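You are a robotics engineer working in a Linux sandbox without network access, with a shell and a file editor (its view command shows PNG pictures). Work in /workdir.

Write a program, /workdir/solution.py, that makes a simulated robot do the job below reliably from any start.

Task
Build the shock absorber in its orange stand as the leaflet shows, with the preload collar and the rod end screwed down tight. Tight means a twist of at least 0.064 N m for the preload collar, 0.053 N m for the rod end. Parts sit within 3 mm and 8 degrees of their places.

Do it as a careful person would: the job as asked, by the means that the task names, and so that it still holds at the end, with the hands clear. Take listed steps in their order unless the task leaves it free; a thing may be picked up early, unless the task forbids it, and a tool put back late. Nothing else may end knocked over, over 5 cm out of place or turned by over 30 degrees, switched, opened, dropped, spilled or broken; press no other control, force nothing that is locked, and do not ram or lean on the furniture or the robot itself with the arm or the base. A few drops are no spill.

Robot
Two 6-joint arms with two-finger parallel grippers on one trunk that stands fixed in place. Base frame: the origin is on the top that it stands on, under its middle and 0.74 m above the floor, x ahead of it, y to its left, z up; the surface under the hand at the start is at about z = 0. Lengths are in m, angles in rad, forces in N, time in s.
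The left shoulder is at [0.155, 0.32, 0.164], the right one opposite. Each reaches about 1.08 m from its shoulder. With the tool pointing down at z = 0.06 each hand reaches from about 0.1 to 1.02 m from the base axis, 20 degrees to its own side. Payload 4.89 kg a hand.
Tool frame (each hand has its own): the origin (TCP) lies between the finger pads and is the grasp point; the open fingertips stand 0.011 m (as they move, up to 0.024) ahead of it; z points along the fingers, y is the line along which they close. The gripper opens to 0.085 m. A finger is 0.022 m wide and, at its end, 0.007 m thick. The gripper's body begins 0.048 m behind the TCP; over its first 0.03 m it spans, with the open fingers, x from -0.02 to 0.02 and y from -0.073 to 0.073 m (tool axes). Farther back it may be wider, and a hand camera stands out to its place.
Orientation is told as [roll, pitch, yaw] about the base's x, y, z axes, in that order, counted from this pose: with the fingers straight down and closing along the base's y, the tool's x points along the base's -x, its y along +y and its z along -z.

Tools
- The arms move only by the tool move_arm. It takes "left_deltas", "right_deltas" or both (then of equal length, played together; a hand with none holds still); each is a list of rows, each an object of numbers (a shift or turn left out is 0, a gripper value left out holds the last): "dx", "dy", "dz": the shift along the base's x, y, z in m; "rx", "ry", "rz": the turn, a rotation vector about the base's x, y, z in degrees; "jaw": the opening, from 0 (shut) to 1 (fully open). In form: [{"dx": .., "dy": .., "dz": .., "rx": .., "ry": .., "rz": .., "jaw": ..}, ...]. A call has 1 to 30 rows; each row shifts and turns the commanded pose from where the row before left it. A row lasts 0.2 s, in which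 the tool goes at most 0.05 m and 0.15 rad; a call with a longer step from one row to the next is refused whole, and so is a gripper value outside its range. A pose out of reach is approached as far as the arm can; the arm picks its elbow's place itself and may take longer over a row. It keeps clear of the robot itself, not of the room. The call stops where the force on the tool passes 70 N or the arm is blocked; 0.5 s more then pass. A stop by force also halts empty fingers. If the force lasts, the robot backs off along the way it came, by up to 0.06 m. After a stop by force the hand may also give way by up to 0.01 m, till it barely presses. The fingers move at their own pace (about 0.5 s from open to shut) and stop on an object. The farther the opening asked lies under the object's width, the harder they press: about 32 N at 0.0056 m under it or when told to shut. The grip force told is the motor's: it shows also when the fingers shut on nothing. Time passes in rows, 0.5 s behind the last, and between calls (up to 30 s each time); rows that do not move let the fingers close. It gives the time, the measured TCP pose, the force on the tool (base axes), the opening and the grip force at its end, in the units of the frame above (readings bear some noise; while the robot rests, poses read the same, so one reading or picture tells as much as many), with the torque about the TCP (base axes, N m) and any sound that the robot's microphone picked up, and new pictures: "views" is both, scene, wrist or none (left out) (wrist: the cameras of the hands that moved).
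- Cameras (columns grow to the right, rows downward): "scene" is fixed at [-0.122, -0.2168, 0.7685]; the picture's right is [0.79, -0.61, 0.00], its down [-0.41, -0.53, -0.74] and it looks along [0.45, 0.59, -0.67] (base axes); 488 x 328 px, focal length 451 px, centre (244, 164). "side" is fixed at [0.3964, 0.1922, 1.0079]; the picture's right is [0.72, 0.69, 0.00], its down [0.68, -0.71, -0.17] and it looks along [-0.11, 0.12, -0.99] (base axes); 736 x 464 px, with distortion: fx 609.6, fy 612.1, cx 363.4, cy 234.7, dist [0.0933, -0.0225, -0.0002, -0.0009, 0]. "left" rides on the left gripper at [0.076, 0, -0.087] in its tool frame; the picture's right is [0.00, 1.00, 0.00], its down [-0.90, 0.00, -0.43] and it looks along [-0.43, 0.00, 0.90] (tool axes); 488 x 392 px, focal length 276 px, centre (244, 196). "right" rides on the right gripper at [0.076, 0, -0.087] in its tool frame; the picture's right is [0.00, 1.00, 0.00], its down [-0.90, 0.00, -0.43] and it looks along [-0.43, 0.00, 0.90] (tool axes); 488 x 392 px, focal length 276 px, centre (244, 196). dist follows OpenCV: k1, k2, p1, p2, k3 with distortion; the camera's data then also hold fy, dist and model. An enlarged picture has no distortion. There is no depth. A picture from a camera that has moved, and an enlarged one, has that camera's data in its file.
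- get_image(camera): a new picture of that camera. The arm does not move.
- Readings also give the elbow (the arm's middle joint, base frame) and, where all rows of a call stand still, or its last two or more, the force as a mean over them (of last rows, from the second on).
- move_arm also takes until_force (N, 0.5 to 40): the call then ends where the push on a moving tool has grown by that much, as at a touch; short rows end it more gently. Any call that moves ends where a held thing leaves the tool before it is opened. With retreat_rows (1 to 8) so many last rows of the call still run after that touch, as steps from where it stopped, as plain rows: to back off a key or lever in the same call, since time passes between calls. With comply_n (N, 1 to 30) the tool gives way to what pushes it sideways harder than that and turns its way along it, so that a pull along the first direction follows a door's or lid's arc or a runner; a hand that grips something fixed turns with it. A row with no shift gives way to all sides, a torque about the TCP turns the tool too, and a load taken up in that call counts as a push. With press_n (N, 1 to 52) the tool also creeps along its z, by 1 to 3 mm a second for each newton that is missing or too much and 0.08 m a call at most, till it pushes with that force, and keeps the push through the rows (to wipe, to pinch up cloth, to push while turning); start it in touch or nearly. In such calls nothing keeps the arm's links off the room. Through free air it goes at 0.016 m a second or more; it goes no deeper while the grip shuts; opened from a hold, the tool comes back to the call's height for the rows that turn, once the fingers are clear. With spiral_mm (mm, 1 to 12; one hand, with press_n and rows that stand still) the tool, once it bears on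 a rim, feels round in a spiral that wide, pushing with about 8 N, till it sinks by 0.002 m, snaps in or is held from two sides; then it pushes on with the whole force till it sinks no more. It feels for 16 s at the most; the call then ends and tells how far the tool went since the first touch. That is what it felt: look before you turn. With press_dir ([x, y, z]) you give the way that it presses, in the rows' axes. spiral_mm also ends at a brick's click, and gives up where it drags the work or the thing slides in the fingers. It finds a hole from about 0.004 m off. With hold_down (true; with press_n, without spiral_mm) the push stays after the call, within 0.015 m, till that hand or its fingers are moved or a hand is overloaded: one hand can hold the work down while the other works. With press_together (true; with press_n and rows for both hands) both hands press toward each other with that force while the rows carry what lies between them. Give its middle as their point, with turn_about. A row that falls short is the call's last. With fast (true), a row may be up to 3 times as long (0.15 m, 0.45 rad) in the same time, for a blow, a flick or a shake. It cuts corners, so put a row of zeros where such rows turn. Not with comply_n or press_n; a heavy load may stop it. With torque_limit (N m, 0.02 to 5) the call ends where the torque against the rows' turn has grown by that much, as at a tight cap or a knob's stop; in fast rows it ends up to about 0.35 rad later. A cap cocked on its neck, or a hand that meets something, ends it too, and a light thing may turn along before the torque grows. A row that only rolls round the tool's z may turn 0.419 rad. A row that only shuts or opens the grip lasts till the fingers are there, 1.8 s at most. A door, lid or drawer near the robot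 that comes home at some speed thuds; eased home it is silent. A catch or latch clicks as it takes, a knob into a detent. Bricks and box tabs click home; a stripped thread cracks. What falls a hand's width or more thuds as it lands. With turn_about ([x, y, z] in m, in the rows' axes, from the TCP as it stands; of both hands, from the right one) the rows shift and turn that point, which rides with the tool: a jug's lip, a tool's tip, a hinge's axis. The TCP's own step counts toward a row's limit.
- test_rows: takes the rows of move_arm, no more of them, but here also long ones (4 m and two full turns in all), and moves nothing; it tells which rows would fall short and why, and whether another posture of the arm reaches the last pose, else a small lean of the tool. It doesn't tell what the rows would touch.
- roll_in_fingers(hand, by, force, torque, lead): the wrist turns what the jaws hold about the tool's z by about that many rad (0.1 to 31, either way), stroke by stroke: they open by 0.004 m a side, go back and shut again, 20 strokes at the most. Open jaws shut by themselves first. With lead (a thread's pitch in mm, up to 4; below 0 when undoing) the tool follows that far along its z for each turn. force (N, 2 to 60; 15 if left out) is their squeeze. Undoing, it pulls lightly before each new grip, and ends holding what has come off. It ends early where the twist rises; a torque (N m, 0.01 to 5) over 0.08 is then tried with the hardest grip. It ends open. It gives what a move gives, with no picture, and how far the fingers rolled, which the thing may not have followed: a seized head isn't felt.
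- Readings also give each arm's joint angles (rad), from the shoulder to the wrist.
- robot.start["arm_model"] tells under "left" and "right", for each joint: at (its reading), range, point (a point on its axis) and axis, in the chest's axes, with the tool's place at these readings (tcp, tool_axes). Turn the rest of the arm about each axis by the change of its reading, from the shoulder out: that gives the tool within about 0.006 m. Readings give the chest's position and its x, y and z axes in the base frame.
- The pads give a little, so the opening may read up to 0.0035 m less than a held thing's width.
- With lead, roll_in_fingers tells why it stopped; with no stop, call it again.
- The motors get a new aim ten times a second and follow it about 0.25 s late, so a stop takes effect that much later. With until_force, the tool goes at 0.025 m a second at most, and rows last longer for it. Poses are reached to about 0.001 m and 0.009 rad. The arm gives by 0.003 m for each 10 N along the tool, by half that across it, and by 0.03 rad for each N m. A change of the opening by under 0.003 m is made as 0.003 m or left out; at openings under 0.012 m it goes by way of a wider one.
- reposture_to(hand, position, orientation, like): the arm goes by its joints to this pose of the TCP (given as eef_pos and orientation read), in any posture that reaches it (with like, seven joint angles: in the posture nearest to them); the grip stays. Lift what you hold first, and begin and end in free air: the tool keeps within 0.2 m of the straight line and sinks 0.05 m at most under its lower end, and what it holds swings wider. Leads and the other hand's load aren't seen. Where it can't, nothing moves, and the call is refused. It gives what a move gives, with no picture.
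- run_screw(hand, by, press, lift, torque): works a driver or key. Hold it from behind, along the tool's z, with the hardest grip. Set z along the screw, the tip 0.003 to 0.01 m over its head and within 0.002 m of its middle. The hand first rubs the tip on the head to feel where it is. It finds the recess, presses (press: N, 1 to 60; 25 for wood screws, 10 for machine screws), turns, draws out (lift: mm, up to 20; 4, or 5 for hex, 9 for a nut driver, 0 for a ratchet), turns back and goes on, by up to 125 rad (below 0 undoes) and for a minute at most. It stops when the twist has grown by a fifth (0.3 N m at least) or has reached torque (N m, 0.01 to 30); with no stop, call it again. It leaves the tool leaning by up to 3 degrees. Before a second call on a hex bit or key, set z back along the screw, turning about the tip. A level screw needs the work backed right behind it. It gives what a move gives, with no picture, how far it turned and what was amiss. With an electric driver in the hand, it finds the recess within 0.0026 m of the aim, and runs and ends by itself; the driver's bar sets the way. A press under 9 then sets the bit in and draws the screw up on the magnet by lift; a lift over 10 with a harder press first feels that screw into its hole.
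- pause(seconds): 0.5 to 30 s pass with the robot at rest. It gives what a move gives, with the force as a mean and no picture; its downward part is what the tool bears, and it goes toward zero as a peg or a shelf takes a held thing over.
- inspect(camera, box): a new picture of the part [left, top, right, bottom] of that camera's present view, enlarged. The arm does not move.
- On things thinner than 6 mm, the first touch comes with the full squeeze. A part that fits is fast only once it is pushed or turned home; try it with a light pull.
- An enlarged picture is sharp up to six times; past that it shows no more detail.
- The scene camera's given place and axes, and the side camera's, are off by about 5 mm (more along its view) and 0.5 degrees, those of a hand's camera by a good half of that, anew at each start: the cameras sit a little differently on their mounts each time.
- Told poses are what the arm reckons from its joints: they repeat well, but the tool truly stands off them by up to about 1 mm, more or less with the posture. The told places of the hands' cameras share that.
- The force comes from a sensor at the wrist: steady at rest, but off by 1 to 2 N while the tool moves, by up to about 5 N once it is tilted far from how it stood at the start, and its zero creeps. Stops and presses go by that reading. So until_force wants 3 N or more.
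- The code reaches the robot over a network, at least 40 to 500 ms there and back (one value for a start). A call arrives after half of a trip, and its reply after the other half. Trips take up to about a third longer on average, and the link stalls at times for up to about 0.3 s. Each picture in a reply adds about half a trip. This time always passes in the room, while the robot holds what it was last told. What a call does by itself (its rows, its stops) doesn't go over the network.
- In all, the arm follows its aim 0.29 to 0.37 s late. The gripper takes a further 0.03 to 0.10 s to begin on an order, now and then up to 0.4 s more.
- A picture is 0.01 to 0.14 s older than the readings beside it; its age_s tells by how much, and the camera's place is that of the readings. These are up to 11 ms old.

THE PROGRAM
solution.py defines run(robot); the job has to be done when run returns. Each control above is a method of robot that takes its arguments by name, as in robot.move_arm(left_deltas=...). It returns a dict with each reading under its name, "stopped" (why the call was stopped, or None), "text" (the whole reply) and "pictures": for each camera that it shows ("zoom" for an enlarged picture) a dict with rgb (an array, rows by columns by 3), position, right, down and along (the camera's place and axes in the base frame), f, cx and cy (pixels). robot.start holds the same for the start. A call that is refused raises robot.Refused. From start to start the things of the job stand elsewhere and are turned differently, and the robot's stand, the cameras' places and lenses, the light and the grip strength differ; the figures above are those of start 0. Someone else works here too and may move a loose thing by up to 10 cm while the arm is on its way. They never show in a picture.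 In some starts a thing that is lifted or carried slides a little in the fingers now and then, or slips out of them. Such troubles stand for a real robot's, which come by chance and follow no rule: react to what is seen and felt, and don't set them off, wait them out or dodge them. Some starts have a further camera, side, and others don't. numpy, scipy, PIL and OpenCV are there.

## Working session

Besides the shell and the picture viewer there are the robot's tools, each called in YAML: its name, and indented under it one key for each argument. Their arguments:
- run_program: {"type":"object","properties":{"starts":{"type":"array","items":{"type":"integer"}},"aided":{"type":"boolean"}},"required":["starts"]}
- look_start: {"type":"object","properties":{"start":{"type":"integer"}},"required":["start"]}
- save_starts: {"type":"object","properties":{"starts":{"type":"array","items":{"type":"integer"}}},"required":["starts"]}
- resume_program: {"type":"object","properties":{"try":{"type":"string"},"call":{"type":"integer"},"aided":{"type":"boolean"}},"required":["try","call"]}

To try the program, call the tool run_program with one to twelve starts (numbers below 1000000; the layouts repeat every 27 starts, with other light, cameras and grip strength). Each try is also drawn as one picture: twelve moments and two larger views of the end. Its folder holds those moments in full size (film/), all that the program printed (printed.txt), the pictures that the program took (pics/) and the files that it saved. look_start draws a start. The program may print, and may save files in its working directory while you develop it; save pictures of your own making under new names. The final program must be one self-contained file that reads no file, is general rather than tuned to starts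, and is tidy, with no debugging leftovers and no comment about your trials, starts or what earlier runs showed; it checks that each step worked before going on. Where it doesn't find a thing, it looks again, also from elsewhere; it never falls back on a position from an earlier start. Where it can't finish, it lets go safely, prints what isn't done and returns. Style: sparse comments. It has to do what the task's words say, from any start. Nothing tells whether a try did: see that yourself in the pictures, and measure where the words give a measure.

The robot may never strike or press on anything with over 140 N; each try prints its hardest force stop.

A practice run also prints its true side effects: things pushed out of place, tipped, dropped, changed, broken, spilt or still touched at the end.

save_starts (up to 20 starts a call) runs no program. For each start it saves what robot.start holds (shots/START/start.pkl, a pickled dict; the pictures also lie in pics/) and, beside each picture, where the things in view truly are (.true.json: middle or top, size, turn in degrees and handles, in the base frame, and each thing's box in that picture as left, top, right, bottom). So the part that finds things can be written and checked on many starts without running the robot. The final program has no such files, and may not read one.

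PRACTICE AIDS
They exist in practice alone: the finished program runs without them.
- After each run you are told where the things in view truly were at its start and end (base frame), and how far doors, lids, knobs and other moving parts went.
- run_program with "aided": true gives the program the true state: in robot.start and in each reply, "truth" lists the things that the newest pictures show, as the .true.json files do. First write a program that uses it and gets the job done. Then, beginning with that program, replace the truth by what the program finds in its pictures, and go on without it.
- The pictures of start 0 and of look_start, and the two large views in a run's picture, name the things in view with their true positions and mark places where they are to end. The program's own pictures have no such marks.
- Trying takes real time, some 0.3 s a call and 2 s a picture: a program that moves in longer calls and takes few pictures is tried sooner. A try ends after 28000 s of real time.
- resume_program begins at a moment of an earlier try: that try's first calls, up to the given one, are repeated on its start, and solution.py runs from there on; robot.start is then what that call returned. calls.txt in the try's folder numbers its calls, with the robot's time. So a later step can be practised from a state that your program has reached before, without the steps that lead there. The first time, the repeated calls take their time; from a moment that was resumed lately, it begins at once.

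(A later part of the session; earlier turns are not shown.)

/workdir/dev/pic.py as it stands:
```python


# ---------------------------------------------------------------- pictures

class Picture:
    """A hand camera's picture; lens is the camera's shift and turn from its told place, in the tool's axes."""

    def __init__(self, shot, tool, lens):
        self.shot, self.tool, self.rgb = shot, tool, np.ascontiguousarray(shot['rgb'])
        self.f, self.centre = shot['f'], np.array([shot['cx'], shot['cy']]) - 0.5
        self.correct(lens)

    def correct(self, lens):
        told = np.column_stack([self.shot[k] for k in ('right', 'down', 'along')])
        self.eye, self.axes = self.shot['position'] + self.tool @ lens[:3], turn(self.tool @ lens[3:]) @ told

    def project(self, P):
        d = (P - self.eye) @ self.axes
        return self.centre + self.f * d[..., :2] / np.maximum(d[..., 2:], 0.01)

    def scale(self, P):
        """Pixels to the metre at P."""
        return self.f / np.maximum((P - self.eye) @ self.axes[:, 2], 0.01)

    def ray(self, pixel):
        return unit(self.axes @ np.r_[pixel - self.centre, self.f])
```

run_program:
  starts: [0,1,2,3,4,5,18,13]
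  aided: true

```text
start 0: the program ran to its end; ended at 521 s after 295 calls; force stops 0; side effects: none; picture: runs/029_start0/film.png
truly, at the start (base frame, m): short spring middle [0.317, 0.192, 0.009], turned -175.0 degrees; spring coupler middle [0.089, 0.308, 0.007], turned 67.0 degrees; bump stop middle [0.159, 0.261, 0.007], turned -45.0 degrees; long spring middle [0.368, 0.243, 0.023], turned 59.0 degrees; spring seat middle [0.329, 0.316, 0.006], turned -58.0 degrees; preload collar middle [0.2, 0.343, 0.006], turned -35.0 degrees; rod end middle [0.389, 0.289, 0.005], turned 120.0 degrees; leaflet middle [0.545, 0.451, 0.133], turned -84.0 degrees; peg stand middle [0.31, 0.13, 0.009], turned -90.0 degrees; gearbox cover middle [0.325, -0.128, 0.016], turned -87.0 degrees; skate bearing middle [0.226, -0.088, 0.017], turned -90.0 degrees; shock body middle [0.25, 0.32, 0.075], turned -90.0 degrees; skate bearing middle [0.226, -0.13, 0.017], turned -90.0 degrees; skate bearing middle [0.184, -0.088, 0.017], turned -90.0 degrees; skate bearing middle [0.184, -0.13, 0.017], turned -90.0 degrees; bearing rack middle [0.205, -0.13, 0.009], turned -90.0 degrees
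truly, at the end (base frame, m): short spring middle [0.25, 0.319, 0.058], turned -105.0 degrees; spring coupler middle [0.089, 0.308, 0.007], turned 67.0 degrees; bump stop middle [0.159, 0.261, 0.007], turned -45.0 degrees; long spring middle [0.368, 0.243, 0.023], turned 59.0 degrees; spring seat middle [0.329, 0.316, 0.006], turned -58.0 degrees; preload collar middle [0.25, 0.32, 0.047], turned -70.0 degrees; rod end middle [0.389, 0.289, 0.005], turned 120.0 degrees; shock body middle [0.25, 0.32, 0.075], turned -92.0 degrees; peg stand middle [0.31, 0.13, 0.009], turned -90.0 degrees; skate bearing middle [0.184, -0.088, 0.017], turned -90.0 degrees; skate bearing middle [0.226, -0.088, 0.017], turned -90.0 degrees
spring coupler: the right arm was stopped: out of reach; trying again
spring coupler: the right arm was stopped: out of reach; trying again
spring coupler: the right arm was stopped: out of reach; trying again
spring coupler: the right arm was stopped: out of reach; trying again
spring coupler: the right arm was stopped: out of reach; trying again
spring coupler: the right arm was stopped: out of reach; trying again
spring coupler: the right arm was stopped: out of reach; trying again
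spring coupler: the right arm was stopped: out of reach; trying again
spring coupler: the right arm was stopped: out of reach; trying again
spring coupler: the right arm was stopped: out of reach; trying again
spring coupler: the right arm was stopped: out of reach; trying again
spring coupler: the right arm was stopped: out of reach; trying again
spring coupler: the right arm was stopped: out of reach; trying again
spring coupler: the right arm was stopped: out of reach; trying again
Not done: the spring coupler could not be fitted
calls 295 t 520.7 cpu 21

start 1: the program ran to its end; ended at 906 s after 411 calls; force stops 0; side effects: none; picture: runs/029_start1/film.png
truly, at the start (base frame, m): short spring middle [0.204, 0.198, 0.009], turned -9.0 degrees; spring coupler middle [0.191, 0.343, 0.007], turned 35.0 degrees; bump stop middle [0.094, 0.249, 0.007], turned -74.0 degrees; long spring middle [0.376, 0.332, 0.023], turned 156.0 degrees; spring seat middle [0.172, 0.046, 0.006], turned -1.0 degrees; preload collar middle [0.245, 0.111, 0.006], turned 142.0 degrees; rod end middle [0.306, 0.353, 0.005], turned 64.0 degrees; peg stand middle [0.31, 0.08, 0.009], turned -90.0 degrees; leaflet middle [0.53, 0.405, 0.133], turned -89.0 degrees; shock body middle [0.25, 0.27, 0.075], turned -90.0 degrees; gearbox cover middle [0.325, -0.178, 0.016], turned -87.0 degrees; skate bearing middle [0.226, -0.138, 0.017], turned -90.0 degrees; skate bearing middle [0.184, -0.138, 0.017], turned -90.0 degrees; skate bearing middle [0.226, -0.18, 0.017], turned -90.0 degrees; bearing rack middle [0.205, -0.18, 0.009], turned -90.0 degrees; skate bearing middle [0.184, -0.18, 0.017], turned -90.0 degrees
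truly, at the end (base frame, m): short spring middle [0.25, 0.27, 0.058], turned -15.0 degrees; spring coupler middle [0.25, 0.27, 0.07], turned -24.0 degrees; bump stop middle [0.25, 0.27, 0.099], turned -81.0 degrees; long spring middle [0.249, 0.271, 0.096], turned -163.0 degrees; spring seat middle [0.25, 0.27, 0.122], turned -61.0 degrees; preload collar middle [0.25, 0.27, 0.047], turned 100.0 degrees; rod end middle [0.352, 0.233, 0.005], turned -51.0 degrees; shock body middle [0.25, 0.27, 0.075], turned -92.0 degrees; peg stand middle [0.31, 0.08, 0.009], turned -90.0 degrees; leaflet middle [0.53, 0.405, 0.133], turned -89.0 degrees; skate bearing middle [0.226, -0.138, 0.017], turned -90.0 degrees; skate bearing middle [0.184, -0.138, 0.017], turned -90.0 degrees; skate bearing middle [0.226, -0.18, 0.017], turned -90.0 degrees; bearing rack middle [0.205, -0.18, 0.009], turned -90.0 degrees; skate bearing middle [0.184, -0.18, 0.017], turned -90.0 degrees; skate bearing middle [0.226, -0.222, 0.017], turned -90.0 degrees
short spring: the fingers do not hold it; trying again
rod end: it would not go over the rod; trying again
rod end: there is no free way for the arm; trying again
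rod end: there is no free way for the arm; trying again
rod end: there is no free way for the arm; trying again
rod end: there is no free way for the arm; trying again
rod end: there is no free way for the arm; trying again
rod end: there is no free way for the arm; trying again
rod end: there is no free way for the arm; trying again
rod end: there is no free way for the arm; trying again
rod end: there is no free way for the arm; trying again
rod end: there is no free way for the arm; trying again
rod end: there is no free way for the arm; trying again
rod end: there is no free way for the arm; trying again
rod end: there is no free way for the arm; trying again
Not done: the rod end could not be fitted
calls 411 t 903.9 cpu 22

start 2: the program ran to its end; ended at 749 s after 386 calls; force stops 0; side effects: none; picture: runs/029_start2/film.png
truly, at the start (base frame, m): short spring middle [0.412, -0.295, 0.009], turned -180.0 degrees; spring coupler middle [0.21, -0.1, 0.007], turned 160.0 degrees; bump stop middle [0.243, -0.208, 0.007], turned 27.0 degrees; long spring middle [0.261, 0.084, 0.023], turned 160.0 degrees; spring seat middle [0.094, -0.065, 0.006], turned 105.0 degrees; preload collar middle [0.358, -0.157, 0.006], turned -23.0 degrees; rod end middle [0.306, -0.282, 0.005], turned -32.0 degrees; leaflet middle [0.595, -0.08, 0.133], turned -98.0 degrees; gearbox cover middle [0.375, -0.578, 0.016], turned -87.0 degrees; skate bearing middle [0.276, -0.58, 0.017], turned -90.0 degrees; skate bearing middle [0.276, -0.538, 0.017], turned -90.0 degrees; skate bearing middle [0.276, -0.622, 0.017], turned -90.0 degrees; shock body middle [0.3, -0.13, 0.075], turned -90.0 degrees; bearing rack middle [0.255, -0.58, 0.009], turned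 -90.0 degrees; leaflet middle [0.619, -0.82, 0.133], turned -90.0 degrees; peg stand middle [0.36, -0.32, 0.009], turned -90.0 degrees
truly, at the end (base frame, m): short spring middle [0.3, -0.13, 0.058], turned -90.0 degrees; spring coupler middle [0.3, -0.13, 0.07], turned -151.0 degrees; bump stop middle [0.3, -0.13, 0.099], turned -25.0 degrees; long spring middle [0.299, -0.13, 0.096], turned 140.0 degrees; spring seat middle [0.3, -0.13, 0.121], turned 110.0 degrees; preload collar middle [0.3, -0.13, 0.046], turned -56.0 degrees; rod end middle [0.3, -0.13, 0.141], turned -87.0 degrees
rod end: it would not go over the rod; trying again
The shock absorber is built.
calls 386 t 748.6 cpu 16

start 3: the program ran to its end; ended at 805 s after 439 calls; force stops 0; side effects: none; picture: runs/029_start3/film.png
truly, at the start (base frame, m): short spring middle [0.374, 0.23, 0.009], turned -121.0 degrees; spring coupler middle [0.452, 0.263, 0.007], turned 108.0 degrees; bump stop middle [0.271, 0.219, 0.007], turned 48.0 degrees; long spring middle [0.186, 0.126, 0.023], turned -132.0 degrees; spring seat middle [0.415, 0.083, 0.006], turned 102.0 degrees; preload collar middle [0.297, 0.474, 0.006], turned -66.0 degrees; rod end middle [0.256, 0.35, 0.005], turned 48.0 degrees; peg stand middle [0.36, 0.08, 0.009], turned -90.0 degrees; shock body middle [0.3, 0.27, 0.075], turned -90.0 degrees; gearbox cover middle [0.375, -0.178, 0.016], turned -87.0 degrees; skate bearing middle [0.276, -0.138, 0.017], turned -90.0 degrees
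truly, at the end (base frame, m): short spring middle [0.3, 0.27, 0.058], turned -135.0 degrees; spring coupler middle [0.3, 0.269, 0.07], turned 105.0 degrees; bump stop middle [0.3, 0.27, 0.099], turned 102.0 degrees; long spring middle [0.301, 0.269, 0.096], turned 155.0 degrees; spring seat middle [0.3, 0.27, 0.121], turned 47.0 degrees; preload collar middle [0.3, 0.27, 0.046], turned -74.0 degrees; rod end middle [0.3, 0.27, 0.141], turned -88.0 degrees
rod end: it would not go over the rod; trying again
The shock absorber is built.
calls 439 t 804.8 cpu 20

start 4: the program ran to its end; ended at 731 s after 403 calls; force stops 0; side effects: shock body tipped; picture: runs/029_start4/film.png
truly, at the start (base frame, m): short spring middle [0.288, -0.125, 0.009], turned 17.0 degrees; spring coupler middle [0.297, 0.099, 0.007], turned 158.0 degrees; bump stop middle [0.32, 0.027, 0.007], turned 12.0 degrees; long spring middle [0.454, -0.064, 0.023], turned 18.0 degrees; spring seat middle [0.494, -0.273, 0.006], turned 164.0 degrees; preload collar middle [0.23, -0.006, 0.006], turned 78.0 degrees; rod end middle [0.214, -0.117, 0.005], turned -66.0 degrees; leaflet middle [0.627, 0.112, 0.133], turned -90.0 degrees; shock body middle [0.3, -0.03, 0.075], turned -90.0 degrees; leaflet middle [0.619, -0.72, 0.133], turned -90.0 degrees; gearbox cover middle [0.375, -0.478, 0.016], turned -87.0 degrees
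truly, at the end (base frame, m): short spring middle [0.131, 0.015, 0.014], turned 112.0 degrees; spring coupler middle [0.142, 0.019, 0.014], turned 105.0 degrees; bump stop middle [0.169, 0.028, 0.013], turned -70.0 degrees; long spring middle [0.167, 0.028, 0.013], turned -71.0 degrees; spring seat middle [0.191, 0.036, 0.014], turned 110.0 degrees; preload collar middle [0.12, 0.011, 0.015], turned 108.0 degrees; rod end middle [0.213, 0.044, 0.013], turned 110.0 degrees; shock body middle [0.147, 0.02, 0.014], turned -71.0 degrees; peg stand middle [0.36, -0.22, 0.009], turned -90.0 degrees; leaflet middle [0.627, 0.112, 0.133], turned -90.0 degrees
preload collar: the fingers do not hold it; trying again
rod end: it would not go over the rod; trying again
rod end: the fingers came down on something; trying again
rod end: there is no free way for the arm; trying again
rod end: there is no free way for the arm; trying again
rod end: there is no free way for the arm; trying again
rod end: there is no free way for the arm; trying again
rod end: there is no free way for the arm; trying again
rod end: the fingers came down on something; trying again
rod end: there is no free way for the arm; trying again
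rod end: there is no free way for the arm; trying again
rod end: the fingers came down on something; trying again
rod end: there is no free way for the arm; trying again
rod end: there is no free way for the arm; trying again
rod end: there is no free way for the arm; trying again
Not done: the rod end could not be fitted
calls 403 t 731.0 cpu 24

start 5: the program ran to its end; ended at 519 s after 286 calls; force stops 0; side effects: none; picture: runs/029_start5/film.png
truly, at the start (base frame, m): short spring middle [0.437, 0.194, 0.009], turned -42.0 degrees; spring coupler middle [0.189, 0.322, 0.007], turned 16.0 degrees; bump stop middle [0.21, 0.363, 0.007], turned -67.0 degrees; long spring middle [0.237, 0.447, 0.023], turned -147.0 degrees; spring seat middle [0.274, 0.545, 0.006], turned 47.0 degrees; preload collar middle [0.254, 0.306, 0.006], turned -152.0 degrees; rod end middle [0.149, 0.065, 0.005], turned 171.0 degrees; gearbox cover middle [0.325, -0.078, 0.016], turned -87.0 degrees; peg stand middle [0.31, 0.18, 0.009], turned -90.0 degrees; skate bearing middle [0.226, -0.038, 0.017], turned -90.0 degrees; shock body middle [0.25, 0.37, 0.075], turned -90.0 degrees; skate bearing middle [0.226, -0.08, 0.017], turned -90.0 degrees; skate bearing middle [0.184, -0.038, 0.017], turned -90.0 degrees; skate bearing middle [0.226, -0.122, 0.017], turned -90.0 degrees; skate bearing middle [0.184, -0.08, 0.017], turned -90.0 degrees; bearing rack middle [0.205, -0.08, 0.009], turned -90.0 degrees
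truly, at the end (base frame, m): short spring middle [0.25, 0.37, 0.058], turned 108.0 degrees; spring coupler middle [0.25, 0.37, 0.07], turned 56.0 degrees; bump stop middle [0.21, 0.363, 0.007], turned -67.0 degrees; long spring middle [0.237, 0.447, 0.023], turned -147.0 degrees; spring seat middle [0.274, 0.545, 0.006], turned 47.0 degrees; preload collar middle [0.25, 0.37, 0.047], turned -125.0 degrees; rod end middle [0.149, 0.065, 0.005], turned 171.0 degrees; shock body middle [0.25, 0.37, 0.075], turned -92.0 degrees; peg stand middle [0.31, 0.18, 0.009], turned -90.0 degrees; leaflet middle [0.564, 0.465, 0.133], turned -90.0 degrees; skate bearing middle [0.226, -0.038, 0.017], turned -90.0 degrees; skate bearing middle [0.184, -0.038, 0.017], turned -90.0 degrees; skate bearing middle [0.226, -0.08, 0.017], turned -90.0 degrees; skate bearing middle [0.184, -0.08, 0.017], turned -90.0 degrees; bearing rack middle [0.205, -0.08, 0.009], turned -90.0 degrees; gearbox cover middle [0.325, -0.078, 0.016], turned -87.0 degrees
short spring: it is no longer where it was seen; trying again
bump stop: the fingers cannot get round it; trying again
bump stop: the fingers cannot get round it; trying again
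bump stop: the fingers cannot get round it; trying again
bump stop: the fingers cannot get round it; trying again
bump stop: the fingers cannot get round it; trying again
bump stop: the fingers cannot get round it; trying again
bump stop: the fingers cannot get round it; trying again
bump stop: the fingers cannot get round it; trying again
bump stop: the fingers cannot get round it; trying again
bump stop: the fingers cannot get round it; trying again
bump stop: the fingers cannot get round it; trying again
bump stop: the fingers cannot get round it; trying again
bump stop: the fingers cannot get round it; trying again
bump stop: the fingers cannot get round it; trying again
Not done: the bump stop could not be fitted
calls 286 t 518.7 cpu 35

start 18: the program ran to its end; ended at 632 s after 308 calls; force stops 0; side effects: none; picture: runs/029_start18/film.png
truly, at the start (base frame, m): short spring middle [0.194, 0.008, 0.009], turned 167.0 degrees; spring coupler middle [0.198, -0.14, 0.007], turned -76.0 degrees; bump stop middle [0.33, 0.047, 0.007], turned -139.0 degrees; long spring middle [0.451, -0.238, 0.023], turned -110.0 degrees; spring seat middle [0.335, -0.404, 0.006], turned -38.0 degrees; preload collar middle [0.281, -0.256, 0.006], turned 68.0 degrees; rod end middle [0.393, -0.149, 0.005], turned 29.0 degrees; shock body middle [0.3, -0.13, 0.075], turned -90.0 degrees; leaflet middle [0.618, 0.044, 0.133], turned -93.0 degrees; gearbox cover middle [0.375, -0.578, 0.016], turned -87.0 degrees; peg stand middle [0.36, -0.32, 0.009], turned -90.0 degrees; skate bearing middle [0.276, -0.538, 0.017], turned -90.0 degrees; leaflet middle [0.619, -0.82, 0.133], turned -90.0 degrees
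truly, at the end (base frame, m): short spring middle [0.301, -0.13, 0.058], turned 143.0 degrees; spring coupler middle [0.3, -0.13, 0.07], turned -63.0 degrees; bump stop middle [0.3, -0.13, 0.099], turned -157.0 degrees; long spring middle [0.301, -0.13, 0.096], turned -26.0 degrees; spring seat middle [0.3, -0.13, 0.121], turned -137.0 degrees; preload collar middle [0.3, -0.13, 0.046], turned 30.0 degrees; rod end middle [0.3, -0.13, 0.141], turned -87.0 degrees
The shock absorber is built.
calls 308 t 631.9 cpu 14

start 13: the program ran to its end; ended at 631 s after 306 calls; force stops 0; side effects: none; picture: runs/029_start13/film.png
truly, at the start (base frame, m): short spring middle [0.088, -0.049, 0.009], turned -168.0 degrees; spring coupler middle [0.246, 0.141, 0.007], turned -67.0 degrees; bump stop middle [0.348, -0.028, 0.007], turned -76.0 degrees; long spring middle [0.137, 0.079, 0.023], turned -168.0 degrees; spring seat middle [0.165, 0.218, 0.006], turned -135.0 degrees; preload collar middle [0.37, 0.253, 0.006], turned 168.0 degrees; rod end middle [0.239, 0.262, 0.01], turned 20.0 degrees; peg stand middle [0.31, 0.03, 0.009], turned -90.0 degrees; shock body middle [0.25, 0.22, 0.075], turned -90.0 degrees; leaflet middle [0.526, 0.393, 0.133], turned -88.0 degrees; gearbox cover middle [0.325, -0.228, 0.016], turned -87.0 degrees; skate bearing middle [0.226, -0.188, 0.017], turned -90.0 degrees; skate bearing middle [0.184, -0.188, 0.017], turned -90.0 degrees
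truly, at the end (base frame, m): short spring middle [0.088, -0.049, 0.009], turned -168.0 degrees; spring coupler middle [0.246, 0.141, 0.007], turned -67.0 degrees; bump stop middle [0.348, -0.028, 0.007], turned -76.0 degrees; long spring middle [0.137, 0.079, 0.023], turned -168.0 degrees; spring seat middle [0.165, 0.218, 0.006], turned -135.0 degrees; preload collar middle [0.36, 0.221, 0.006], turned 176.0 degrees; rod end middle [0.239, 0.262, 0.01], turned 20.0 degrees; shock body middle [0.25, 0.22, 0.075], turned -90.0 degrees; peg stand middle [0.31, 0.03, 0.009], turned -90.0 degrees; leaflet middle [0.526, 0.393, 0.133], turned -88.0 degrees; skate bearing middle [0.226, -0.188, 0.017], turned -90.0 degrees
preload collar: it slipped out of the fingers; trying again
Not done: the preload collar could not be fitted
calls 306 t 631.2 cpu 29
```

```bash
cd /workdir; for s in 0 1 2 3 4 5 18; do echo "== $s"; grep -E " collar [0-9]| lim |SOUND" runs/029_start$s/log.txt | awk '{ if ($3=="collar") printf "%s:%s ",$4,substr($5,1,1); else if ($3=="lim") printf "| %s %s %s ",$4,$5,$6; else printf "[%s]",$0 } END {print ""}'; grep -E "rod end [0-9]" runs/029_start$s/log.txt | awk '{printf "%s:%s ",$5,$6} END {print ""}'; done; echo; grep -A40 "identify rod end" runs/029_start1/log.txt | cut -c1-215 | head -34
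```

```text
== 0
0.28:F 0.48:T 0.76:F 1.04:F 1.32:F 1.59:F 1.87:F 2.15:F 2.43:F 2.71:F 2.98:T 3.26:F 3.54:F 3.82:F 4.02:T 4.04:T | 0.22 True 10.0 | 0.3 True 11.0 | 0.45 False 99.0 

== 1
0.33:F 0.67:F 1.0:F 1.33:F 1.67:F 2.0:F 2.34:F 2.67:F 3.0:F 3.13:T 3.47:F 3.8:F 4.13:F 4.17:T 4.2:T | 0.22 True 17.0 | 0.3 False 120.0 | 0.45 False 120.0 

== 2
0.5:F 1.0:F 1.5:F 2.01:F 2.51:F 3.01:F 3.51:F 4.01:F 4.06:T 4.07:T | 0.22 True 22.0 | 0.3 True 21.0 | 0.45 False 179.0 
0.41:0.02 0.91:0.01 1.41:0.02 1.91:0.02 2.41:0.01 2.91:0.02 3.41:0.02 3.91:0.01 4.41:0.03 4.91:0.01 5.41:0.01 5.91:0.03 6.41:0.17 
== 3
0.27:T 0.56:T 0.83:T 1.1:T 1.37:T 1.65:T 1.9:T 2.19:T 2.43:T 2.7:T 2.97:T 3.24:T 3.51:T | 0.22 False 110.0 | 0.3 True 78.0 | 0.45 True 81.0 
0.41:0.01 0.91:0.02 1.41:0.01 1.91:0.0 2.41:0.01 2.91:0.01 3.41:0.01 3.91:0.0 4.41:0.0 4.91:0.0 5.41:-0.01 5.91:0.04 6.41:0.19 
== 4
0.5:F 1.0:F 1.5:F 2.0:F 2.5:F 3.0:F 3.49:F 3.99:T 4.0:T | 0.22 True 23.0 | 0.3 False 180.0 | 0.45 False 180.0 

== 5
0.22:F 0.45:F 0.67:F 0.89:F 1.11:F 1.33:F 1.56:F 1.78:F 2.0:F 2.22:F 2.44:F 2.67:F 2.89:F 3.11:F 3.33:F 3.56:F 3.78:F 3.99:T 4.04:T | 0.22 True 18.0 | 0.3 True 41.0 | 0.45 True 66.0 

== 18
0.44:T 0.94:F 1.44:F 1.94:F 2.44:F 2.94:F 3.44:F 3.77:T 3.96:T | 0.22 True 27.0 | 0.3 True 47.0 | 0.45 False 179.0 
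0.41:0.02 0.91:0.0 1.41:-0.01 1.91:0.01 2.41:0.01 2.91:0.01 3.41:0.0 3.91:0.01 4.41:0.0 4.91:0.0 5.41:0.01 5.91:0.01 6.41:0.16 

271   673 identify rod end [0.59]
271   673 peer <rod end [304.3 353.2   4.8] ax [ 0.89 -0.44 -0.08] m 0.59 err [-1.7  0.2 -0.2] tilt 95> 
271   673 grasp right True [153.6258  45.    ] None
273   679 hover <rod end [304.9 353.5   4.8] ax [ 0.89 -0.44 -0.08] m 0.74 err [-1.1  0.5 -0.2] tilt 95> 
273   679 both <rod end [305.  353.2   5.1] ax [ 0.9  -0.44 -0.  ] m 0.66 err [-1.   0.2  0.1] tilt 95>
278   689 grip 0.0099 20.4 [ 0.0007 -0.0003  0.0007]
279   691 rod end heading 0.41000000000000014 327.6928066932802
282   699 held <rod end [246.5 272.5 162.2] ax [-0.02 -0.02  1.  ] m 0.62 err [-3.5  1.5  0.2] tilt 0>  <rod end [249.6 271.3 160.8] ax [0. 0. 1.] m 0.74 err [-0.4  0.3 -1.2] tilt 0>
285   706 lowered True [0.0004 0.0004 0.1355] 0.1318 [0.9 1.  0.2]
288   709 held <rod end [249.9 270.9 160.7] ax [0.01 0.01 1.  ] m 0.63 err [-3.1  1.9  0.7] tilt 2>  <rod end [249.5 271.1 160.8] ax [0. 0. 1.] m 0.62 err [-3.5  2.1  0.8] tilt 2>
291   716 lowered True [ 0.0003 -0.0005  0.1356] 0.1318 [0.9 0.4 0.3]
294   719 held <rod end [248.8 270.9 160.7] ax [-0.   -0.01  1.  ] m 0.64 err [-4.2  1.9  0.7] tilt 1>  <rod end [248.9 271.  160.5] ax [ 0. -0.  1.] m 0.63 err [-4.1  2.   0.5] tilt 1>
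297   726 lowered True [ 0.0017 -0.0009  0.1356] 0.1318 [0.9 0.7 0.5]
300   729 held <rod end [249.3 270.2 160.2] ax [0.   0.01 1.  ] m 0.63 err [-3.7  1.2  0.2] tilt 2>  <rod end [249.1 270.6 160.3] ax [-0.    0.01  1.  ] m 0.64 err [-3.9  1.6  0.3] tilt 2>
303   735 lowered True [-0.0009  0.001   0.1361] 0.1318 [1.  0.3 0.6]
306   738 held <rod end [249.1 271.5 160.2] ax [ 0. -0.  1.] m 0.63 err [-2.9  1.5  0.2] tilt 2>  <rod end [249.1 271.2 160.4] ax [0. 0. 1.] m 0.63 err [-2.9  1.2  0.4] tilt 2>
309   745 lowered False [ 0.0035 -0.0025  0.1286] 0.1318 [0.5 0.7 0. ]
312   749 held <rod end [248.6 270.9 160.9] ax [0.01 0.   1.  ] m 0.63 err [-3.4  1.9  0.9] tilt 2>  <rod end [248.7 271.  160.7] ax [ 0. -0.  1.] m 0.63 err [-3.3  2.   0.7] tilt 2>
315   756 lowered True [-0.0028  0.0019  0.1368] 0.1318 [0.9 1.  0.3]
316   757 TROUBLE it would not go over the rod
318   766 set down [0.3524 0.2323 0.    ] [40. 53.] [-0.7346 -0.6406 -0.2238] 0.0
324   779 stack <rod end [379.4  48.3 292.6] ax [0. 0. 1.] m 0.00 err [  27.4 -184.7  287.6] tilt 95> 
324   779 side None
327   782 identify rod end [0.53]
327   782 peer <rod end [351.7 234.3   4.8] ax [-0.77 -0.63 -0.08] m 0.53 err [-0.3  1.3 -0.2] tilt 95> 
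327   782 grasp right True [39.3074 53.    ] None
327   782 TROUBLE there is no free way for the arm
331   790 stack <rod end [401.2  10.1 317.5] ax [0. 0. 1.] m 0.00 err [  49.2 -222.9  312.5] tilt 95> 
331   790 side None
334   794 identify rod end [0.54]
334   794 peer <rod end [351.5 234.3   4.8] ax [-0.79 -0.61 -0.08] m 0.54 err [-0.5  1.3 -0.2] tilt 95> 
334   794 grasp right True [37.9147 53.    ] None
334   794 TROUBLE there is no free way for the arm
338   801 stack <rod end [248.2 267.9 144.9] ax [0. 0. 1.] m 0.20 err [-103.8   34.9  139.9] tilt 95> 
```

```bash
cd /workdir; ls; wc -l dev/*.py; cat mk.sh; cat dev/core.py
```

```text
__pycache__
dev
dv.py
feas.py
last.sh
lay.py
m.png
m2.png
mk.sh
mont.py
pics
runs
shots
solution.py
start0
summ.py
summ.txt
t1.py
t2.py
t3.py
t4.py
t5.py
   105 dev/arm.py
    60 dev/c1.py
   104 dev/chart.py
   286 dev/core.py
    23 dev/e1.py
    20 dev/e10.py
    26 dev/e11.py
    17 dev/e12.py
    11 dev/e13.py
    37 dev/e14.py
    39 dev/e15.py
    42 dev/e16.py
    42 dev/e17.py
    13 dev/e18.py
    28 dev/e2.py
    22 dev/e3.py
    25 dev/e4.py
    32 dev/e5.py
    11 dev/e6.py
    20 dev/e7.py
     7 dev/e8.py
    20 dev/e9.py
    52 dev/hook.py
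   632 dev/job.py
   128 dev/kin0.py
    27 dev/meas.py
    26 dev/pic.py
   244 dev/shape.py
    26 dev/tri.py
    75 dev/xarm.py
    72 dev/xw.py
  2272 total
#!/bin/bash
cd /workdir/dev; cat core.py pic.py chart.py shape.py arm.py job.py hook.py "$@" > ../solution.py; python3 -m py_compile ../solution.py; python3 -m pyflakes ../solution.py 2>/dev/null
"""Builds the shock absorber in its stand with one working arm and its hand camera."""
from itertools import islice, permutations

import cv2
import numpy as np
from scipy import ndimage, optimize
from scipy.spatial.transform import Rotation

UP = np.array([0.0, 0.0, 1.0])
TOOL_DOWN = np.diag([-1.0, 1.0, -1.0])
SIGN = {'left': 1.0, 'right': -1.0}
JOINTS = [0, 1, 3, 4, 5, 6]
Q_LOW = np.array([-2.93, -1.62, 0.22, -1.1, 0.22, -2.93])
Q_HIGH = np.array([2.93, 1.9, 2.8, 4.7, 2.92, 2.93])
Q_PARK = np.array([1.57, -0.65, 1.6, 0.95, 1.571, 0.0])
Q_WEIGHT = np.array([1.0, 1.0, 0.8, 0.4, 0.4, 0.2])
MAX_JAW = 0.085
rad = np.radians


class Trouble(Exception):
    """A step did not work."""


class Lost(Trouble):
    """A part is nowhere to be seen, or cannot be taken."""


def unit(v):
    return v / np.linalg.norm(v, axis=-1, keepdims=True)


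def level(angle):
    return np.array([np.cos(angle), np.sin(angle), 0.0])


def wrap(angle):
    return (angle + np.pi) % (2 * np.pi) - np.pi


def turn(rotvec):
    return Rotation.from_rotvec(rotvec).as_matrix()


def rotvec(R):
    return Rotation.from_matrix(R).as_rotvec()


def tool_axes(heading, tilt):
    """Fingers down, then tilted to point along the heading; a positive tilt raises the camera."""
    h = level(heading)
    x, z = np.cos(tilt) * h + np.sin(tilt) * UP, np.sin(tilt) * h - np.cos(tilt) * UP
    return np.column_stack([x, np.cross(z, x), z])


# ---------------------------------------------------------------- kinematics

def shoulder(side):
    return np.array([0.06, SIGN[side] * 0.42, 0.164])


def links(side, Q):
    """Joint places and axes for an array of postures."""
    s, q = SIGN[side], np.atleast_2d(Q).T[..., None]
    zero = 0 * q[0]
    out = np.hstack([np.cos(q[0]), -s * np.sin(q[0]), zero])
    inward = np.hstack([-np.sin(q[0]), -s * np.cos(q[0]), zero])

    def lean(a):
        return np.sin(a) * out + np.cos(a) * UP

    upper, fore, pitch = lean(q[1]), lean(q[1] + q[2]), q[1] + q[2] - q[3]
    elbow = shoulder(side) + 0.425 * upper
    wrist = elbow + 0.392 * fore
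    neck = lean(pitch + np.pi / 2)
    z = -lean(pitch) * np.sin(q[4]) + inward * np.cos(q[4])
    x = -np.cos(q[5]) * neck + s * np.sin(q[5]) * np.cross(z, neck)
    return dict(out=out, inward=inward, upper=upper, fore=fore, elbow=elbow, wrist=wrist, neck=neck,
                tcp=wrist + 0.134 * inward + 0.1 * neck + 0.242 * z, R=np.stack([x, np.cross(z, x), z], -1))


def forward(side, q):
    k = links(side, q)
    return k['tcp'][0], k['R'][0]


def inverse(side, p, R):
    """The elbow-up posture for a tool pose, or None."""
    s, z = SIGN[side], R[:, 2]
    w = p - 0.242 * z - shoulder(side)
    reach = np.hypot(w[0], w[1])
    if reach < 0.165:
        return None
    a = np.arctan2(w[1], w[0]) + s * np.arcsin(0.134 / reach)
    out, inward = level(a), level(a - s * np.pi / 2)
    pitch = np.arctan2(-z @ out, -z[2])
    neck = np.cos(pitch) * out - np.sin(pitch) * UP
    u, v = w @ out - 0.1 * np.cos(pitch), w[2] + 0.1 * np.sin(pitch)
    c = (u * u + v * v - 0.425 ** 2 - 0.392 ** 2) / (2 * 0.425 * 0.392)
    if abs(c) > 1:
        return None
    bend = np.arccos(c)
    lift = np.arctan2(u, v) - np.arctan2(0.392 * np.sin(bend), 0.425 + 0.392 * c)
    roll = np.arctan2(s * R[:, 0] @ np.cross(z, neck), -R[:, 0] @ neck)
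    q = np.array([wrap(-s * a), lift, bend, lift + bend - pitch, np.arccos(z @ inward), roll])
    return q if np.all(q > Q_LOW) and np.all(q < Q_HIGH) else None


def finger_tip(jaw):
    """How far the fingertips stand ahead of the TCP."""
    return np.sqrt(0.0575 ** 2 - (jaw / 2 - 0.0066) ** 2) - 0.0339


def hand_balls(jaw):
    """Balls (x, y, z, radius) that cover the hand, in the tool frame; the fingertips come first."""
    tip, half, balls = finger_tip(jaw), jaw / 2, []
    for s in (-1, 1):
        balls += [(x, s * (half + 0.0035), tip - z, 0.0038) for x in (-0.008, -0.003, 0.003, 0.008)
                  for z in (0.003, 0.008, 0.014)]
    for s in (-1, 1):
        balls += [(x, s * (half + 0.0068), tip - z, 0.0072) for x in (-0.0045, 0.0045)
                  for z in (0.013, 0.02, 0.027, 0.034)]
        knuckle, outer = np.array([half + 0.008, tip - 0.046]), np.array([half + 0.027, tip - 0.05])
        crank = np.array([0.054 + 0.4 * min(half, 0.026), -0.062 - 0.5 * half])
        for a, b, x in ((knuckle, np.array([0.013, -0.075]), 0.011), (outer, crank, 0.006)):
            balls += [(u, s * y, z, 0.0105) for y, z in np.linspace(a, b, 4) for u in (-x, x)]
        balls += [(0, s * 0.02, -0.07, 0.024), (0, s * 0.035, -0.085, 0.022)]
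        balls += [(-0.044, s * 0.007, z, 0.018) for z in (-0.094, -0.111)]
    balls += [(0, 0, -0.07, 0.025), (0.081, 0, -0.098, 0.02), (0.06, 0, -0.108, 0.009), (0.045, 0, -0.114, 0.009)]
    balls += [(0, 0, z, 0.044) for z in (-0.115, -0.145, -0.18)]
    return np.array(balls)


FINGERTIP_BALLS = 24
HAND_BULK = np.array([(0, 0, 0.005, 0.03), (0, 0.04, -0.02, 0.035), (0, -0.04, -0.02, 0.035), (0, 0.04, -0.07, 0.035),
                      (0, -0.04, -0.07, 0.035), (0.081, 0, -0.098, 0.022), (-0.044, 0, -0.102, 0.028),
                      (0, 0, -0.12, 0.045), (0, 0, -0.18, 0.045), (0, 0, -0.242, 0.052)])


def arm_rods(side, k):
    """The arm's links as (from, to, radius), shoulder first."""
    s, i = shoulder(side), k['inward']
    neck = k['wrist'] + 0.134 * i
    head = neck + 0.1 * k['neck']
    return [(s + 0 * i, s + 0.155 * i, 0.067), (s + 0.138 * i, k['elbow'] + 0.138 * i, 0.054),
            (k['elbow'] + 0.01 * i, k['elbow'] + 0.155 * i, 0.064),
            (k['elbow'] + 0.007 * i, k['wrist'] + 0.007 * i, 0.045), (k['wrist'] - 0.015 * i, neck, 0.047),
            (neck - 0.02 * k['neck'], head, 0.047), (head - 0.02 * k['R'][..., 2], head + 0.06 * k['R'][..., 2], 0.047)]


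def in_base(k, points):
    return k['tcp'][:, None] + np.einsum('nij,mj->nmi', k['R'], points)


# ---------------------------------------------------------------- solids, as distance functions

def rod(a, b, radius):
    a, b = np.asarray(a, float), np.asarray(b, float)
    ab = b - a

    def distance(P):
        t = np.clip(((P - a) * ab).sum(-1) / ((ab * ab).sum(-1) + 1e-12), 0, 1)
        return np.linalg.norm(P - a - t[..., None] * ab, axis=-1) - radius
    return distance


def post(at, radius, top):
    def distance(P):
        side, over = np.hypot(P[..., 0] - at[0], P[..., 1] - at[1]) - radius, P[..., 2] - top
        return np.hypot(np.maximum(side, 0), np.maximum(over, 0)) + np.minimum(np.maximum(side, over), 0)
    return distance


def block(at, yaw, half_x, half_y, top):
    axes = np.array([level(yaw), level(yaw + np.pi / 2), UP])

    def distance(P):
        d = np.abs((P - [at[0], at[1], 0]) @ axes.T) - [half_x, half_y, top]
        return np.linalg.norm(np.maximum(d, 0), axis=-1) + np.minimum(d.max(-1), 0)
    return distance


def easel(a, b):
    """A leaflet that leans back from its foot line a-b, away from the robot."""
    along = unit(b - a)
    back = np.array([along[1], -along[0], 0.0]) * np.sign(along[1])
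    face = -0.887 * back + 0.462 * UP

    def distance(P):
        d = P - (a + b) / 2
        return np.maximum.reduce([d @ face, d[..., 2] - 0.268, np.abs(d @ along) - np.linalg.norm(b - a) / 2])
    return distance


def trunk(side):
    return post(shoulder(side), 0.066, 0.235), post(shoulder(side), 0.076, 0.03)


MAST = [post((-0.008, 0), 0.055, 0.1), block((-0.022, 0), 0, 0.093, 0.03, 0.125),
        rod((-0.008, 0, 0.11), (-0.165, 0, 0.8), 0.024), rod((-0.17, 0, 0.8), (-0.17, 0, 0.95), 0.1)]


class Space:
    """What one hand, with a given opening and load, has to keep clear of."""

    def __init__(self, side, jaw, solids, robot_solids, load=None):
        self.side, self.solids, self.robot_solids = side, solids, robot_solids
        self.hand = hand_balls(jaw)
        if load is not None:
            self.hand = np.vstack([self.hand, load])

    def room(self, Q, tips=0.012, hand=0.012, floor=0.012):
        """Distance to spare beyond the margins, for each posture."""
        k = links(self.side, Q)
        rods = arm_rods(self.side, k)
        arm = np.concatenate([np.linspace(a, b, n, axis=1) for (a, b, _), n in zip(rods, (4, 9, 4, 10, 4, 4, 3))], 1)
        arm_r = np.repeat([r for _, _, r in rods], (4, 9, 4, 10, 4, 4, 3))
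        P = np.concatenate([in_base(k, self.hand[:, :3]), arm], 1)
        size = np.r_[self.hand[:, 3], arm_r]
        margin = np.r_[np.full(len(self.hand), hand), np.full(len(arm_r), 0.015)]
        margin[:FINGERTIP_BALLS] = tips
        room = np.minimum.reduce([s(P) for s in self.solids]) - margin
        margin[:FINGERTIP_BALLS] = floor
        room = (np.minimum(room, P[..., 2] - margin) - size).min(1)

        bulk = in_base(k, HAND_BULK[:, :3])
        P, size = np.concatenate([bulk, arm], 1), np.r_[HAND_BULK[:, 3], arm_r]
        room = np.minimum(room, (np.minimum.reduce([s(P) for s in self.robot_solids]) - size).min(1) - 0.012)

        P, size = np.concatenate([bulk, arm[:, -11:]], 1), np.r_[HAND_BULK[:, 3], arm_r[-11:]]
        own = list(trunk(self.side)) + [rod(a[:, None], b[:, None], r) for a, b, r in rods[:2]]
        room = np.minimum(room, (np.minimum.reduce([s(P) for s in own]) - size).min(1) - 0.012)
        fore = rod(rods[3][0][:, None], rods[3][1][:, None], rods[3][2])
        return np.minimum(room, (fore(bulk[:, :-1]) - HAND_BULK[:-1, 3]).min(1) - 0.008)

    def room_along(self, poses, **margins):
        """The least room over a run of tool poses; -1 where the arm cannot follow them."""
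        Q = []
        for p, R in poses:
            Q.append(inverse(self.side, p, R))
            if Q[-1] is None or len(Q) > 1 and np.abs(Q[-1] - Q[-2]).max() > 1.0:
                return -1.0
        return self.room(np.array(Q), **margins).min()

    def passes(self, a, b, slack):
        Q = np.linspace(a, b, int(np.abs((b - a) * Q_WEIGHT).sum() / 0.02) + 2)
        k = links(self.side, Q)
        head = ((k['wrist'] + 0.1 * k['neck'] - shoulder(self.side)) * k['out']).sum(1)
        if np.abs(head).min() < 0.07 or head.min() * head.max() < 0:
            return False
        return self.room(Q[::5]).min() > slack and self.room(Q).min() > slack

    def path(self, a, b, tries=250):
        """Postures from a to b with straight, free joint moves between them, or None."""
        slack = min(0.0, self.room(np.array([a, b])).min() - 0.001)
        if self.passes(a, b, slack):
            return [a, b]
        ends = [forward(self.side, q) for q in (a, b)]
        for height in (0.1, 0.16, 0.22, 0.3, 0.4):
            way = [inverse(self.side, np.r_[p[:2], max(p[2], height)], R) for p, R in ends]
            way = [a] + [q for q in way if q is not None] + [b]
            if all(self.passes(u, v, slack) for u, v in zip(way, way[1:])):
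                return self.shorten(way, slack)
        rng = np.random.default_rng(0)
        trees = [[(a, [a])], [(b, [b])]]
        for n in range(tries):
            mine, other = trees[n % 2], trees[1 - n % 2]
            aim = np.clip(a + (b - a) * rng.random() + rng.normal(0, 0.5, 6), Q_LOW, Q_HIGH)
            q, way = min(mine, key=lambda t: np.abs((t[0] - aim) * Q_WEIGHT).sum())
            aim = q + (aim - q) * min(1, rng.uniform(0.2, 1.0) / np.abs((aim - q) * Q_WEIGHT).sum())
            if not self.passes(q, aim, slack):
                continue
            mine.append((aim, way + [aim]))
            q, rest = min(other, key=lambda t: np.abs((t[0] - aim) * Q_WEIGHT).sum())
            if self.passes(aim, q, slack):
                way = way + [aim] + rest[::-1]
                return self.shorten(way[::-1] if n % 2 else way, slack)
        return None

    def shorten(self, way, slack):
        out, i = [way[0]], 0
        while i < len(way) - 1:
            i = next(j for j in range(len(way) - 1, i, -1) if j == i + 1 or self.passes(way[i], way[j], slack))
            out.append(way[i])
        return out
```

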